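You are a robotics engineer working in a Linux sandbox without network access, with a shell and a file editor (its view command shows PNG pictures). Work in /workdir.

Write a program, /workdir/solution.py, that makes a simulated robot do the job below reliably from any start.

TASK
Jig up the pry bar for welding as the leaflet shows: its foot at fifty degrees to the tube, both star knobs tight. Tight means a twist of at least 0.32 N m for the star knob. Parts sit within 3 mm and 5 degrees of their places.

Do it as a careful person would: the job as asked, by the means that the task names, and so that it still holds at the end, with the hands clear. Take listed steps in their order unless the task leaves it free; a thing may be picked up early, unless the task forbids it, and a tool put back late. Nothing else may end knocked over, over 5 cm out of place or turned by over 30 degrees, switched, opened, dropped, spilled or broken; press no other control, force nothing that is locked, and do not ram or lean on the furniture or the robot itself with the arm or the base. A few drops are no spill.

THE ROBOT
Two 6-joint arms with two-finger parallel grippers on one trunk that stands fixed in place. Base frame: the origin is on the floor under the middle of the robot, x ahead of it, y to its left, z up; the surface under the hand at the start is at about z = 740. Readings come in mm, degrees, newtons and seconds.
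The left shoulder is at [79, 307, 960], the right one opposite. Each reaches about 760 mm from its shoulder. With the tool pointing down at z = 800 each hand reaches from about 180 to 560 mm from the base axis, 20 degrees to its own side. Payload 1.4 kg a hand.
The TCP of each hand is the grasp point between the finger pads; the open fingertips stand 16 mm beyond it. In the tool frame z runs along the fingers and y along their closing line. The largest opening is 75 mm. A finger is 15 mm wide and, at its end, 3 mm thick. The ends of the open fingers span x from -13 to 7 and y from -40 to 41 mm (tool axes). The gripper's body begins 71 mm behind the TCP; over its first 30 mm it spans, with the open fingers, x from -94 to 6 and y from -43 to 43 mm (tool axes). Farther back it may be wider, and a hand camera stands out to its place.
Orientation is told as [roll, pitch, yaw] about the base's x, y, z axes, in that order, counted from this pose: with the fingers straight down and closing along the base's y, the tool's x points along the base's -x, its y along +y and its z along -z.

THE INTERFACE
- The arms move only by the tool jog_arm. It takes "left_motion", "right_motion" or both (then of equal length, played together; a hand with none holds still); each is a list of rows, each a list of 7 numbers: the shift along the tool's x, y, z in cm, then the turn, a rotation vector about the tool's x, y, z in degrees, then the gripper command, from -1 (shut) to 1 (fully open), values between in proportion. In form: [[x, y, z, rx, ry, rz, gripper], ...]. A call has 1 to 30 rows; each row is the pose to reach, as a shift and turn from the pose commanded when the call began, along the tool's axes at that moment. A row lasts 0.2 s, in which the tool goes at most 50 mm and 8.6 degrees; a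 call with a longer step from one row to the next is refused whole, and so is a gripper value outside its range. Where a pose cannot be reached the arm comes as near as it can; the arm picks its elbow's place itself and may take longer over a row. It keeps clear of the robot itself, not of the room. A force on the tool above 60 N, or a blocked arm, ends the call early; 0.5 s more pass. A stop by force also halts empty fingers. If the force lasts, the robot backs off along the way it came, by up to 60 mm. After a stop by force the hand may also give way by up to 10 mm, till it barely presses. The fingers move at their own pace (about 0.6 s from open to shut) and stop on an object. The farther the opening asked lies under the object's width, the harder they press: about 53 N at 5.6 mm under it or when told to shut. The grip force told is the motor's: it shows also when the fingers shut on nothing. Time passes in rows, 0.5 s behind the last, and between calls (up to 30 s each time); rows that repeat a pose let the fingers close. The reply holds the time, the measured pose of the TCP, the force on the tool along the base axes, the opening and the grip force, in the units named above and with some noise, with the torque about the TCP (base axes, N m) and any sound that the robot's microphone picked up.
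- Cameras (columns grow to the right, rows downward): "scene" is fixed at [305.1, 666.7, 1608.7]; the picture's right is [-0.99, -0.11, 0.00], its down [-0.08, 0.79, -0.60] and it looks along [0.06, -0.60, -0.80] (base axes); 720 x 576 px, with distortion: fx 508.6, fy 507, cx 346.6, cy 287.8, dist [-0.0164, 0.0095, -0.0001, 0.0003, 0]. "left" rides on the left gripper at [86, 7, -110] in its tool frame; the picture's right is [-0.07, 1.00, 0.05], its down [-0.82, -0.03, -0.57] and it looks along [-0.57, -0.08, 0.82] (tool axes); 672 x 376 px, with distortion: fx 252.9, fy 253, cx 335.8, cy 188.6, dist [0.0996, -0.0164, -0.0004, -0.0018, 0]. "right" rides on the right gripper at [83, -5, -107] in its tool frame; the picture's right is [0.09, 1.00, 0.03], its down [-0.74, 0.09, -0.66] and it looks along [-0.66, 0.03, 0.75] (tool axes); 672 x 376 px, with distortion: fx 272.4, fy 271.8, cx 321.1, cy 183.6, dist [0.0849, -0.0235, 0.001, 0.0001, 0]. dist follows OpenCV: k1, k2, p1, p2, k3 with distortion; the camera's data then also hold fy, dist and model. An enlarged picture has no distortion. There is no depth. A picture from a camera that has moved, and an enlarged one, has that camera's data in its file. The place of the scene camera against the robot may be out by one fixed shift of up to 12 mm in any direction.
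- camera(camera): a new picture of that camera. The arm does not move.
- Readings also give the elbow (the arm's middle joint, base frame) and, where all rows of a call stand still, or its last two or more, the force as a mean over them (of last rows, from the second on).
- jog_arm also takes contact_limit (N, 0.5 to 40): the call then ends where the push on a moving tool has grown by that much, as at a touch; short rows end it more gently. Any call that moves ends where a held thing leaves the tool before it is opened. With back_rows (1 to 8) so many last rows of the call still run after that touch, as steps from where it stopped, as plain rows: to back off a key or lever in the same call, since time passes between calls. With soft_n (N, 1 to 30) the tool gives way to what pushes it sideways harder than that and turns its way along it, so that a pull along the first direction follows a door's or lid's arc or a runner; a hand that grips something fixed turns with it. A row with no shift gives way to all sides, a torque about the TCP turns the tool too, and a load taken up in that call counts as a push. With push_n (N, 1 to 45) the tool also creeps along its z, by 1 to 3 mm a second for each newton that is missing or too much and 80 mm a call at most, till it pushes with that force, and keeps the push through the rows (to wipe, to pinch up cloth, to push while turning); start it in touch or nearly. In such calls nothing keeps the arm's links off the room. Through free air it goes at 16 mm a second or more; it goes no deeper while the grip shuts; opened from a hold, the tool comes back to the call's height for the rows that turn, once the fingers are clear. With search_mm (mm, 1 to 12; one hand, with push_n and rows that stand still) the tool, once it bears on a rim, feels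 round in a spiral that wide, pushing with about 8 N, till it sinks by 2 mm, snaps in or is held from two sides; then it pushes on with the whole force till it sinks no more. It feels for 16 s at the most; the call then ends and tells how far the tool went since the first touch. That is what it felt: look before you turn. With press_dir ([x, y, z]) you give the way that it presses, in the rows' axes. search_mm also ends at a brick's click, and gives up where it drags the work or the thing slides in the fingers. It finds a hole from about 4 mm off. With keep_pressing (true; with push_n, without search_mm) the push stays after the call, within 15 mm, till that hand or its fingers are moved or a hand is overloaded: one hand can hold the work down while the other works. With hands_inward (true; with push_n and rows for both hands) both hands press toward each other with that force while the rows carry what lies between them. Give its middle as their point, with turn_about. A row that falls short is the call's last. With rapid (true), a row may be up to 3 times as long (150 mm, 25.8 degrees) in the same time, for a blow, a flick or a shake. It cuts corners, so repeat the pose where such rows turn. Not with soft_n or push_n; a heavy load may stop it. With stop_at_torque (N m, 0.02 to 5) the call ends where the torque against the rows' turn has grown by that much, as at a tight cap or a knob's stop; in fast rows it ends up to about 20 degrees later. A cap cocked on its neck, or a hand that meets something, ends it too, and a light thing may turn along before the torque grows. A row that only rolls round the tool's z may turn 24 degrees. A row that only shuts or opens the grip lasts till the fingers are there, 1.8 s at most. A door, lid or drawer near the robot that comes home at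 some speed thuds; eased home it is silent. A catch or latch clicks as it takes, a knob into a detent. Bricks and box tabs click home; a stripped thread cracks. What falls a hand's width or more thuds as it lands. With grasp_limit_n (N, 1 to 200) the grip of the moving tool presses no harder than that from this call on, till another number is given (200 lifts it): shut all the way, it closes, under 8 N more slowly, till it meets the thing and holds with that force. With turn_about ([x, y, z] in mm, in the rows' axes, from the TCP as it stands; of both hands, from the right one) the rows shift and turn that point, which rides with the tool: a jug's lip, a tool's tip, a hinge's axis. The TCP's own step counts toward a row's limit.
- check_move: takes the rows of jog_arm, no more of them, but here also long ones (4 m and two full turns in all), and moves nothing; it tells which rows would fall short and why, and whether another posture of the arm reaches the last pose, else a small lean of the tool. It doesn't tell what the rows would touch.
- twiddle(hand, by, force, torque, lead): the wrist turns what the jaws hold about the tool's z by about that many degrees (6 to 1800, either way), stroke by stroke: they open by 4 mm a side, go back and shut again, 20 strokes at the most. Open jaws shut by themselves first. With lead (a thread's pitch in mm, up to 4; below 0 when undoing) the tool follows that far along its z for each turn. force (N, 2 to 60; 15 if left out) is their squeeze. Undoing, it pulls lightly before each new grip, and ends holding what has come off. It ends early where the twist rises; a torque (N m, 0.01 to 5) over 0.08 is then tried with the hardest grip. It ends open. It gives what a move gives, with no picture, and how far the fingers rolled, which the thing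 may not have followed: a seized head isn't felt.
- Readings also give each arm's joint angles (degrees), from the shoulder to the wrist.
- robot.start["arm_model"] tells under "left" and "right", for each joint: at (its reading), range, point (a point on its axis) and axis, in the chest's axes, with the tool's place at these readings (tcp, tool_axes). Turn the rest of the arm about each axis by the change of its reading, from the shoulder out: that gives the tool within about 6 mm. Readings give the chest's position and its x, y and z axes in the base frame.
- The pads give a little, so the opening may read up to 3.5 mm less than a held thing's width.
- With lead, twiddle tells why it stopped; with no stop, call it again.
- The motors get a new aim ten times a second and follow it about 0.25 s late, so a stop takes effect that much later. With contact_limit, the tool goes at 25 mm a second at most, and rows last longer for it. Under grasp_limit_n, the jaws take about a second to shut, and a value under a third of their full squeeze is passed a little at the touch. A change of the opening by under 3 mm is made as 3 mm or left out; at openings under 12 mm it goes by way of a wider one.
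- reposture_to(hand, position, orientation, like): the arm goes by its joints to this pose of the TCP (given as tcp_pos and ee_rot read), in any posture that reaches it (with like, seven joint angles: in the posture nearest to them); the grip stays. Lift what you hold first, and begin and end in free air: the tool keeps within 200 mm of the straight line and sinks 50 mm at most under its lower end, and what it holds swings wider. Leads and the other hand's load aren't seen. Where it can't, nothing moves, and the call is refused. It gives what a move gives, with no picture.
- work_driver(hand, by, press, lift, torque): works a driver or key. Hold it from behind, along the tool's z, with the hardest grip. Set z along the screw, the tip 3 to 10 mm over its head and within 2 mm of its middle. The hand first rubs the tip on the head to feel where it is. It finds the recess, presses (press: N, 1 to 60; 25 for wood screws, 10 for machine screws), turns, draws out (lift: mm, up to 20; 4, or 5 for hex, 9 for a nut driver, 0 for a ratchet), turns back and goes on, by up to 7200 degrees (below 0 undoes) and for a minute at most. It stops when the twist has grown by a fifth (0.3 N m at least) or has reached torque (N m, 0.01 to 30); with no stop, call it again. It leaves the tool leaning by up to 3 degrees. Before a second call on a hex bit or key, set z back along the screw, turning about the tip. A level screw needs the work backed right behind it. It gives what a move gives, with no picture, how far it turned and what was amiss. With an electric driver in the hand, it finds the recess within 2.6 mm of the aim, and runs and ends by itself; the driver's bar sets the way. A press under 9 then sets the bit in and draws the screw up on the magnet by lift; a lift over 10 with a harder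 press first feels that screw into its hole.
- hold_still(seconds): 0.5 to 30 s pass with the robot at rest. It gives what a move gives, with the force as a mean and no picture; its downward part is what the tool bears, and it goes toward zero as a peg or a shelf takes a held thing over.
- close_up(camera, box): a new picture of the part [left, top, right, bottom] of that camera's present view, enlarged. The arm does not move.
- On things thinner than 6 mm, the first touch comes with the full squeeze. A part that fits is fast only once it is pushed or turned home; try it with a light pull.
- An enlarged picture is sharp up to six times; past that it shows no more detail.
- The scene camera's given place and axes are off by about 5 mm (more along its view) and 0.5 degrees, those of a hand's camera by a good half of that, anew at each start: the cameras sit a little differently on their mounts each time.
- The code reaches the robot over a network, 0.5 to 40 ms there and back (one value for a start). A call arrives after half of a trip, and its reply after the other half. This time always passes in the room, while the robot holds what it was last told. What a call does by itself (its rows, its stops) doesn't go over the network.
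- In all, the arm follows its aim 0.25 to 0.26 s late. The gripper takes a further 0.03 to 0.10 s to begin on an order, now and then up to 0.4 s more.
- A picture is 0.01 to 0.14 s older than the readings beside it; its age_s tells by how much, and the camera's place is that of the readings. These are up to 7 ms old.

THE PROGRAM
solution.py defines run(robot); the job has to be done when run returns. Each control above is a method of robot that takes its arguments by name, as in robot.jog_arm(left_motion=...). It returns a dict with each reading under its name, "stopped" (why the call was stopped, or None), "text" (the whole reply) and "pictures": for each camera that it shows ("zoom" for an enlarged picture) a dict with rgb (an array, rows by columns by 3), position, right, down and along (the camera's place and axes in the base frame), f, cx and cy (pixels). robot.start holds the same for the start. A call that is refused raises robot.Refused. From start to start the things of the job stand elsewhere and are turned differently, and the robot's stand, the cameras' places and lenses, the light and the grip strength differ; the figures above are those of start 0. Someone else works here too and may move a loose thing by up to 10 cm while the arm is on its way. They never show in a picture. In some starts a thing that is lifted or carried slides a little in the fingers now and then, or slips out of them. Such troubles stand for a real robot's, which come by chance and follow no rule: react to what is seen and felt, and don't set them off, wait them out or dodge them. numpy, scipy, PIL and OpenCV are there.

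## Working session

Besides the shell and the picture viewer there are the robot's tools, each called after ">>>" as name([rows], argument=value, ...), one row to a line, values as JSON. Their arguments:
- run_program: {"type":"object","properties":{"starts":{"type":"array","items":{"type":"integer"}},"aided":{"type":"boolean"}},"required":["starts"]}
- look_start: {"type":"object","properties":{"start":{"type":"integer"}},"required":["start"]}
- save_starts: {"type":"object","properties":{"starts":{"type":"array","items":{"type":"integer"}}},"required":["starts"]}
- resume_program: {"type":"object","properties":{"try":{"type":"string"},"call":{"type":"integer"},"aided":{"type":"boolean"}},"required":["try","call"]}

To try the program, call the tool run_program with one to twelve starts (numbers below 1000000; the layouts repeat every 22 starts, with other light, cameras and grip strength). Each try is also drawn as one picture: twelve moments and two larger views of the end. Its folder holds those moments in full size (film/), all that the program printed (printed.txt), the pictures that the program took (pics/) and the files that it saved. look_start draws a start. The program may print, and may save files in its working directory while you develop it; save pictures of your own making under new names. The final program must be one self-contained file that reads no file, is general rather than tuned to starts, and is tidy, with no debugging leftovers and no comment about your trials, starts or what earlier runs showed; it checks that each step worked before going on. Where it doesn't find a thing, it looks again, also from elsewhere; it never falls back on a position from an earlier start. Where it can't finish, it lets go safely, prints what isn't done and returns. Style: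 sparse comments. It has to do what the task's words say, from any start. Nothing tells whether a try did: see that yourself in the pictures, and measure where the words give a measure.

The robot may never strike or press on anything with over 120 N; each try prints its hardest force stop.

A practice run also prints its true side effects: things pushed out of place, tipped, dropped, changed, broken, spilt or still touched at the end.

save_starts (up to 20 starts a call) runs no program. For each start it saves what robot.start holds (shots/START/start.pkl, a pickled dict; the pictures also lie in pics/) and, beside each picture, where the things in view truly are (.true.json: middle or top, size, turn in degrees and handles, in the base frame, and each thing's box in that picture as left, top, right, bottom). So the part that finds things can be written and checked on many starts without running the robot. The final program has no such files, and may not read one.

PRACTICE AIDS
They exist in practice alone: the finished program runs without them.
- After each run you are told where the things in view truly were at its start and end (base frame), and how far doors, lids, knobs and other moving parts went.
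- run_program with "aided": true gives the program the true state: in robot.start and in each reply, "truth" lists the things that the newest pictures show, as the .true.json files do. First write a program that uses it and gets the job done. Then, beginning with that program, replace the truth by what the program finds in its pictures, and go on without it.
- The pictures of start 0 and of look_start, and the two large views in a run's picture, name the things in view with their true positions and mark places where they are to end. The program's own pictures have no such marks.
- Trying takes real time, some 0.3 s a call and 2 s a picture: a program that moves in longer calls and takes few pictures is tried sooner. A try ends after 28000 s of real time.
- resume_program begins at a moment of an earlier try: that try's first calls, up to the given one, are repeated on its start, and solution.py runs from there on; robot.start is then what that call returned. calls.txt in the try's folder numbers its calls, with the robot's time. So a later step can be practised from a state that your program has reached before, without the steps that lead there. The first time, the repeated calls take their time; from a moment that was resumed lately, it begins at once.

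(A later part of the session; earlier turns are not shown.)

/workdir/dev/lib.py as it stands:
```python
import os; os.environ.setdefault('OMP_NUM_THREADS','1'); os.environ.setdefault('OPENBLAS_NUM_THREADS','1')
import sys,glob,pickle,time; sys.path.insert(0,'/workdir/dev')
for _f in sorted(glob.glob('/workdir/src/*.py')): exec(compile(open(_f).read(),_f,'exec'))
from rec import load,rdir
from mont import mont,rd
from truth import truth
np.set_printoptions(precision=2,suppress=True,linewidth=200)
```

>>> run_program(starts=[155,156,157,158,159,160,161,162])

```text
start 155: the simulator could not run this start; take another

start 156: the program ran to its end; ended at 1183 s after 904 calls; force stops 0; side effects: none; picture: runs/056_start156/film.png
truly, at the start (base frame, mm): jig plate middle [406.0, 227.0, 780.0], turned -88.0 degrees; stop pin middle [392.0, -165.0, 766.0], turned 85.0 degrees; stop pin middle [336.0, -236.0, 761.0], turned -1.0 degrees; stop pin middle [304.0, -84.0, 761.0], turned 147.0 degrees; tube saddle middle [487.0, 14.0, 753.0], turned -77.0 degrees; clamp strap middle [585.0, -125.0, 775.0], turned -89.0 degrees; tube saddle middle [556.0, -62.0, 765.0], turned 85.0 degrees; clamp strap middle [637.0, -169.0, 754.0], turned -93.0 degrees; copper chill block middle [633.0, -61.0, 758.0], turned 81.0 degrees; angle block middle [434.0, -277.0, 755.0], turned 169.0 degrees; handle tube middle [320.0, 619.0, 772.0], turned 14.0 degrees; steel sleeve middle [350.0, 505.0, 767.0], turned -70.0 degrees; forged bar foot middle [273.0, 492.0, 772.0], turned -37.0 degrees; star knob middle [408.0, 515.0, 761.0], turned -43.0 degrees; star knob middle [438.0, 578.0, 761.0], turned 38.0 degrees; bar parts board middle [355.0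, 560.0, 751.0], turned -80.0 degrees
truly, at the end (base frame, mm): jig plate middle [407.0, 227.0, 780.0], turned -88.0 degrees; stop pin middle [354.0, 401.0, 774.0], turned 84.0 degrees; stop pin middle [323.0, 139.0, 774.0], turned -67.0 degrees; stop pin middle [379.0, 76.0, 774.0], turned 166.0 degrees; tube saddle middle [360.0, 259.0, 772.0], turned 92.0 degrees; clamp strap middle [395.0, 260.0, 783.0], turned -89.0 degrees; tube saddle middle [357.0, 345.0, 772.0], turned 92.0 degrees; clamp strap middle [392.0, 347.0, 783.0], turned -88.0 degrees; angle block middle [419.0, 112.0, 771.0], turned -88.0 degrees; handle tube middle [360.0, 248.0, 789.0], turned -88.0 degrees; steel sleeve middle [362.0, 196.0, 796.0], turned 61.0 degrees; forged bar foot middle [379.0, 94.0, 786.0], turned -38.0 degrees; star knob middle [400.0, 260.0, 818.0], turned 29.0 degrees; star knob middle [397.0, 347.0, 818.0], turned -170.0 degrees; bar parts board middle [355.0, 559.0, 751.0], turned -80.0 degrees
Setback: something keeps the fingers from the knob.
The pry bar is jigged up.

start 157: the program ran to its end; ended at 1363 s after 968 calls; force stops 0; side effects: none; picture: runs/056_start157/film.png
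truly, at the start (base frame, mm): jig plate middle [433.0, 184.0, 779.0], turned -98.0 degrees; stop pin middle [313.0, -40.0, 761.0], turned -128.0 degrees; stop pin middle [247.0, -51.0, 761.0], turned -47.0 degrees; stop pin middle [237.0, -242.0, 761.0], turned -161.0 degrees; tube saddle middle [360.0, -105.0, 764.0], turned 101.0 degrees; clamp strap middle [485.0, -145.0, 775.0], turned -79.0 degrees; tube saddle middle [445.0, -89.0, 764.0], turned 101.0 degrees; clamp strap middle [497.0, -207.0, 775.0], turned -79.0 degrees; copper chill block middle [521.0, -75.0, 758.0], turned -111.0 degrees; angle block middle [382.0, -215.0, 763.0], turned -79.0 degrees; handle tube middle [457.0, 596.0, 771.0], turned -3.0 degrees; steel sleeve middle [435.0, 509.0, 766.0], turned -42.0 degrees; forged bar foot middle [338.0, 477.0, 771.0], turned 18.0 degrees; star knob middle [516.0, 515.0, 760.0], turned -177.0 degrees; star knob middle [585.0, 489.0, 760.0], turned 119.0 degrees; jig parts board middle [414.0, -159.0, 764.0], turned -79.0 degrees
truly, at the end (base frame, mm): jig plate middle [435.0, 183.0, 779.0], turned -99.0 degrees; stop pin middle [417.0, 365.0, 773.0], turned 107.0 degrees; stop pin middle [379.0, 40.0, 773.0], turned 141.0 degrees; tube saddle middle [408.0, 310.0, 772.0], turned -99.0 degrees; clamp strap middle [443.0, 305.0, 782.0], turned -99.0 degrees; tube saddle middle [395.0, 224.0, 772.0], turned -98.0 degrees; clamp strap middle [430.0, 219.0, 782.0], turned -99.0 degrees; copper chill block middle [385.0, 162.0, 765.0], turned -75.0 degrees; angle block middle [426.0, 68.0, 771.0], turned -98.0 degrees; handle tube middle [393.0, 213.0, 788.0], turned -99.0 degrees; steel sleeve middle [385.0, 162.0, 795.0], turned 73.0 degrees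; forged bar foot middle [382.0, 57.0, 785.0], turned -48.0 degrees; star knob middle [448.0, 304.0, 818.0], turned 120.0 degrees; star knob middle [435.0, 218.0, 818.0], turned 57.0 degrees; bar parts board middle [440.0, 533.0, 750.0], turned -84.0 degrees; jig parts board middle [414.0, -159.0, 764.0], turned -80.0 degrees
The pry bar is jigged up.

start 158: the program ran to its end; ended at 1120 s after 857 calls; force stops 0; side effects: none; picture: runs/056_start158/film.png
truly, at the start (base frame, mm): jig plate middle [533.0, 104.0, 789.0], turned -87.0 degrees; stop pin middle [322.0, -174.0, 771.0], turned 170.0 degrees; stop pin middle [435.0, -328.0, 771.0], turned 11.0 degrees; stop pin middle [628.0, -323.0, 771.0], turned 39.0 degrees; tube saddle middle [470.0, -161.0, 774.0], turned 69.0 degrees; clamp strap middle [545.0, -262.0, 784.0], turned -115.0 degrees; tube saddle middle [545.0, -196.0, 774.0], turned 65.0 degrees; clamp strap middle [525.0, -383.0, 768.0], turned -158.0 degrees; copper chill block middle [612.0, -227.0, 768.0], turned -134.0 degrees; angle block middle [427.0, -259.0, 773.0], turned -115.0 degrees; handle tube middle [579.0, 497.0, 782.0], turned -16.0 degrees; steel sleeve middle [557.0, 391.0, 777.0], turned 75.0 degrees; forged bar foot middle [518.0, 450.0, 782.0], turned -8.0 degrees; star knob middle [630.0, 358.0, 771.0], turned -42.0 degrees; star knob middle [673.0, 326.0, 771.0], turned -14.0 degrees; jig parts board middle [482.0, -233.0, 774.0], turned -115.0 degrees
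truly, at the end (base frame, mm): jig plate middle [533.0, 104.0, 789.0], turned -87.0 degrees; stop pin middle [454.0, 20.0, 783.0], turned -114.0 degrees; stop pin middle [508.0, -40.0, 783.0], turned -95.0 degrees; stop pin middle [480.0, 271.0, 783.0], turned 33.0 degrees; tube saddle middle [482.0, 218.0, 781.0], turned 94.0 degrees; clamp strap middle [521.0, 136.0, 791.0], turned -87.0 degrees; tube saddle middle [487.0, 135.0, 781.0], turned 94.0 degrees; clamp strap middle [517.0, 219.0, 791.0], turned -87.0 degrees; copper chill block middle [490.0, 75.0, 775.0], turned -172.0 degrees; angle block middle [546.0, -5.0, 780.0], turned -87.0 degrees; handle tube middle [488.0, 123.0, 797.0], turned -86.0 degrees; steel sleeve middle [492.0, 74.0, 803.0], turned 8.0 degrees; forged bar foot middle [507.0, -24.0, 794.0], turned -36.0 degrees; star knob middle [521.0, 219.0, 825.0], turned -156.0 degrees; star knob middle [526.0, 136.0, 825.0], turned -49.0 degrees; jig parts board middle [482.0, -233.0, 774.0], turned -115.0 degrees
The pry bar is jigged up.

start 159: the program ran to its end; ended at 1571 s after 1166 calls; force stops 0; side effects: none; picture: runs/056_start159/film.png
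truly, at the start (base frame, mm): jig plate middle [506.0, 42.0, 786.0], turned 179.0 degrees; stop pin middle [316.0, -214.0, 768.0], turned -76.0 degrees; stop pin middle [377.0, -114.0, 768.0], turned -148.0 degrees; stop pin middle [571.0, -143.0, 768.0], turned 37.0 degrees; tube saddle middle [308.0, -322.0, 766.0], turned 80.0 degrees; clamp strap middle [569.0, -284.0, 782.0], turned -99.0 degrees; tube saddle middle [551.0, -220.0, 771.0], turned 81.0 degrees; clamp strap middle [559.0, -344.0, 782.0], turned -99.0 degrees; copper chill block middle [625.0, -232.0, 765.0], turned 72.0 degrees; angle block middle [454.0, -314.0, 770.0], turned -101.0 degrees; handle tube middle [588.0, 469.0, 780.0], turned -179.0 degrees; steel sleeve middle [577.0, 327.0, 775.0], turned 143.0 degrees; forged bar foot middle [484.0, 373.0, 779.0], turned 126.0 degrees; star knob middle [611.0, 347.0, 769.0], turned -65.0 degrees; star knob middle [684.0, 292.0, 769.0], turned -26.0 degrees; bar parts board middle [583.0, 393.0, 759.0], turned -105.0 degrees
truly, at the end (base frame, mm): jig plate middle [506.0, 42.0, 786.0], turned 179.0 degrees; stop pin middle [426.0, 126.0, 780.0], turned -166.0 degrees; stop pin middle [363.0, 76.0, 780.0], turned -7.0 degrees; stop pin middle [677.0, 84.0, 780.0], turned 33.0 degrees; tube saddle middle [623.0, 85.0, 779.0], turned 179.0 degrees; clamp strap middle [622.0, 51.0, 789.0], turned 180.0 degrees; tube saddle middle [539.0, 86.0, 779.0], turned 180.0 degrees; clamp strap middle [539.0, 52.0, 789.0], turned 179.0 degrees; copper chill block middle [479.0, 87.0, 773.0], turned 46.0 degrees; angle block middle [396.0, 36.0, 778.0], turned 179.0 degrees; handle tube middle [530.0, 86.0, 794.0], turned 180.0 degrees; steel sleeve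 middle [479.0, 86.0, 801.0], turned -40.0 degrees; forged bar foot middle [381.0, 76.0, 792.0], turned -131.0 degrees; star knob middle [539.0, 47.0, 823.0], turned 133.0 degrees; star knob middle [622.0, 46.0, 823.0], turned 167.0 degrees; jig parts board middle [500.0, -273.0, 772.0], turned -99.0 degrees
Setback: the tube sits 6.5 mm and 10.7 degrees off.
The pry bar is jigged up.

start 160: the program ran to its end; ended at 1351 s after 1002 calls; force stops 0; side effects: none; picture: runs/056_start160/film.png
truly, at the start (base frame, mm): jig plate middle [492.0, 226.0, 771.0], turned -176.0 degrees; stop pin middle [447.0, 101.0, 740.0], turned -165.0 degrees; stop pin middle [389.0, 60.0, 752.0], turned -89.0 degrees; stop pin middle [480.0, -154.0, 752.0], turned -77.0 degrees; tube saddle middle [500.0, 33.0, 756.0], turned 103.0 degrees; clamp strap middle [627.0, -2.0, 766.0], turned -77.0 degrees; tube saddle middle [584.0, 53.0, 756.0], turned 103.0 degrees; clamp strap middle [705.0, -92.0, 742.0], turned -54.0 degrees; copper chill block middle [659.0, 71.0, 749.0], turned -55.0 degrees; angle block middle [528.0, -76.0, 755.0], turned -77.0 degrees; handle tube middle [384.0, 707.0, 766.0], turned 7.0 degrees; steel sleeve middle [371.0, 589.0, 760.0], turned 64.0 degrees; forged bar foot middle [301.0, 588.0, 765.0], turned -61.0 degrees; star knob middle [430.0, 631.0, 754.0], turned -18.0 degrees; star knob middle [520.0, 542.0, 754.0], turned 115.0 degrees
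truly, at the end (base frame, mm): jig plate middle [492.0, 226.0, 771.0], turned -176.0 degrees; stop pin middle [342.0, 250.0, 765.0], turned 8.0 degrees; stop pin middle [403.0, 307.0, 765.0], turned -22.0 degrees; stop pin middle [665.0, 284.0, 765.0], turned -28.0 degrees; tube saddle middle [523.0, 275.0, 763.0], turned -176.0 degrees; clamp strap middle [526.0, 239.0, 774.0], turned -177.0 degrees; tube saddle middle [610.0, 281.0, 763.0], turned -176.0 degrees; clamp strap middle [612.0, 245.0, 774.0], turned -177.0 degrees; copper chill block middle [460.0, 271.0, 757.0], turned 27.0 degrees; angle block middle [379.0, 211.0, 763.0], turned -177.0 degrees; handle tube middle [513.0, 274.0, 780.0], turned -176.0 degrees; steel sleeve middle [461.0, 270.0, 787.0], turned -140.0 degrees; forged bar foot middle [360.0, 251.0, 777.0], turned -127.0 degrees; star knob middle [612.0, 240.0, 809.0], turned -18.0 degrees; star knob middle [526.0, 234.0, 809.0], turned 116.0 degrees
Setback: something keeps the fingers from the pin.
The pry bar is jigged up.

start 161: the program ran to its end; ended at 1414 s after 1106 calls; force stops 0; side effects: none; picture: runs/056_start161/film.png
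truly, at the start (base frame, mm): jig plate middle [541.0, 54.0, 779.0], turned -94.0 degrees; stop pin middle [481.0, -153.0, 749.0], turned -13.0 degrees; stop pin middle [679.0, -383.0, 761.0], turned 89.0 degrees; stop pin middle [429.0, -147.0, 756.0], turned -53.0 degrees; tube saddle middle [475.0, -211.0, 764.0], turned 82.0 degrees; clamp strap middle [577.0, -287.0, 775.0], turned -98.0 degrees; tube saddle middle [559.0, -223.0, 764.0], turned 82.0 degrees; clamp strap middle [580.0, -368.0, 754.0], turned -155.0 degrees; copper chill block middle [632.0, -234.0, 758.0], turned 29.0 degrees; angle block middle [407.0, -389.0, 756.0], turned -17.0 degrees; handle tube middle [541.0, 456.0, 772.0], turned 164.0 degrees; steel sleeve middle [530.0, 395.0, 767.0], turned 125.0 degrees; forged bar foot middle [516.0, 318.0, 772.0], turned 101.0 degrees; star knob middle [577.0, 386.0, 761.0], turned 119.0 degrees; star knob middle [658.0, 332.0, 761.0], turned -6.0 degrees; bar parts board middle [561.0, 392.0, 751.0], turned -98.0 degrees
truly, at the end (base frame, mm): jig plate middle [541.0, 54.0, 779.0], turned -94.0 degrees; stop pin middle [509.0, 227.0, 773.0], turned -47.0 degrees; stop pin middle [498.0, -87.0, 773.0], turned 88.0 degrees; stop pin middle [452.0, -21.0, 773.0], turned -100.0 degrees; tube saddle middle [499.0, 90.0, 772.0], turned 86.0 degrees; clamp strap middle [533.0, 87.0, 782.0], turned -94.0 degrees; tube saddle middle [505.0, 173.0, 772.0], turned 86.0 degrees; clamp strap middle [539.0, 171.0, 782.0], turned -94.0 degrees; copper chill block middle [494.0, 29.0, 766.0], turned 58.0 degrees; angle block middle [540.0, -57.0, 771.0], turned -94.0 degrees; handle tube middle [499.0, 78.0, 788.0], turned -94.0 degrees; steel sleeve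 middle [496.0, 28.0, 794.0], turned 87.0 degrees; forged bar foot middle [499.0, -69.0, 785.0], turned -44.0 degrees; star knob middle [544.0, 171.0, 816.0], turned -67.0 degrees; star knob middle [538.0, 87.0, 816.0], turned 112.0 degrees; jig parts board middle [508.0, -277.0, 765.0], turned -98.0 degrees
The pry bar is jigged up.

start 162: the program ran to its end; ended at 1366 s after 1011 calls; force stops 0; side effects: none; picture: runs/056_start162/film.png
truly, at the start (base frame, mm): jig plate middle [460.0, -6.0, 784.0], turned -99.0 degrees; stop pin middle [252.0, -235.0, 765.0], turned 118.0 degrees; stop pin middle [297.0, -163.0, 753.0], turned 170.0 degrees; stop pin middle [455.0, -485.0, 753.0], turned 165.0 degrees; tube saddle middle [374.0, -260.0, 769.0], turned -109.0 degrees; clamp strap middle [471.0, -349.0, 779.0], turned -104.0 degrees; tube saddle middle [458.0, -281.0, 769.0], turned 76.0 degrees; clamp strap middle [456.0, -410.0, 779.0], turned -104.0 degrees; copper chill block middle [533.0, -300.0, 763.0], turned -72.0 degrees; angle block middle [318.0, -435.0, 760.0], turned -28.0 degrees; handle tube middle [577.0, 362.0, 778.0], turned 170.0 degrees; steel sleeve middle [565.0, 289.0, 772.0], turned 159.0 degrees; forged bar foot middle [400.0, 280.0, 777.0], turned 53.0 degrees; star knob middle [635.0, 251.0, 766.0], turned -22.0 degrees; star knob middle [703.0, 259.0, 766.0], turned -138.0 degrees; jig parts board middle [401.0, -331.0, 769.0], turned -104.0 degrees
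truly, at the end (base frame, mm): jig plate middle [460.0, -6.0, 784.0], turned -99.0 degrees; stop pin middle [362.0, -77.0, 778.0], turned -171.0 degrees; stop pin middle [405.0, -149.0, 778.0], turned 37.0 degrees; stop pin middle [441.0, 175.0, 778.0], turned -21.0 degrees; tube saddle middle [433.0, 120.0, 777.0], turned -99.0 degrees; clamp strap middle [468.0, 115.0, 787.0], turned -99.0 degrees; tube saddle middle [420.0, 34.0, 777.0], turned 81.0 degrees; clamp strap middle [455.0, 28.0, 787.0], turned -99.0 degrees; angle block middle [451.0, -121.0, 776.0], turned -98.0 degrees; handle tube middle [418.0, 23.0, 793.0], turned -99.0 degrees; steel sleeve middle [410.0, -28.0, 800.0], turned 73.0 degrees; forged bar foot middle [408.0, -130.0, 790.0], turned -49.0 degrees; star knob middle [473.0, 114.0, 822.0], turned -107.0 degrees; star knob middle [460.0, 28.0, 822.0], turned 105.0 degrees; jig parts board middle [401.0, -331.0, 769.0], turned -104.0 degrees
The pry bar is jigged up.
```

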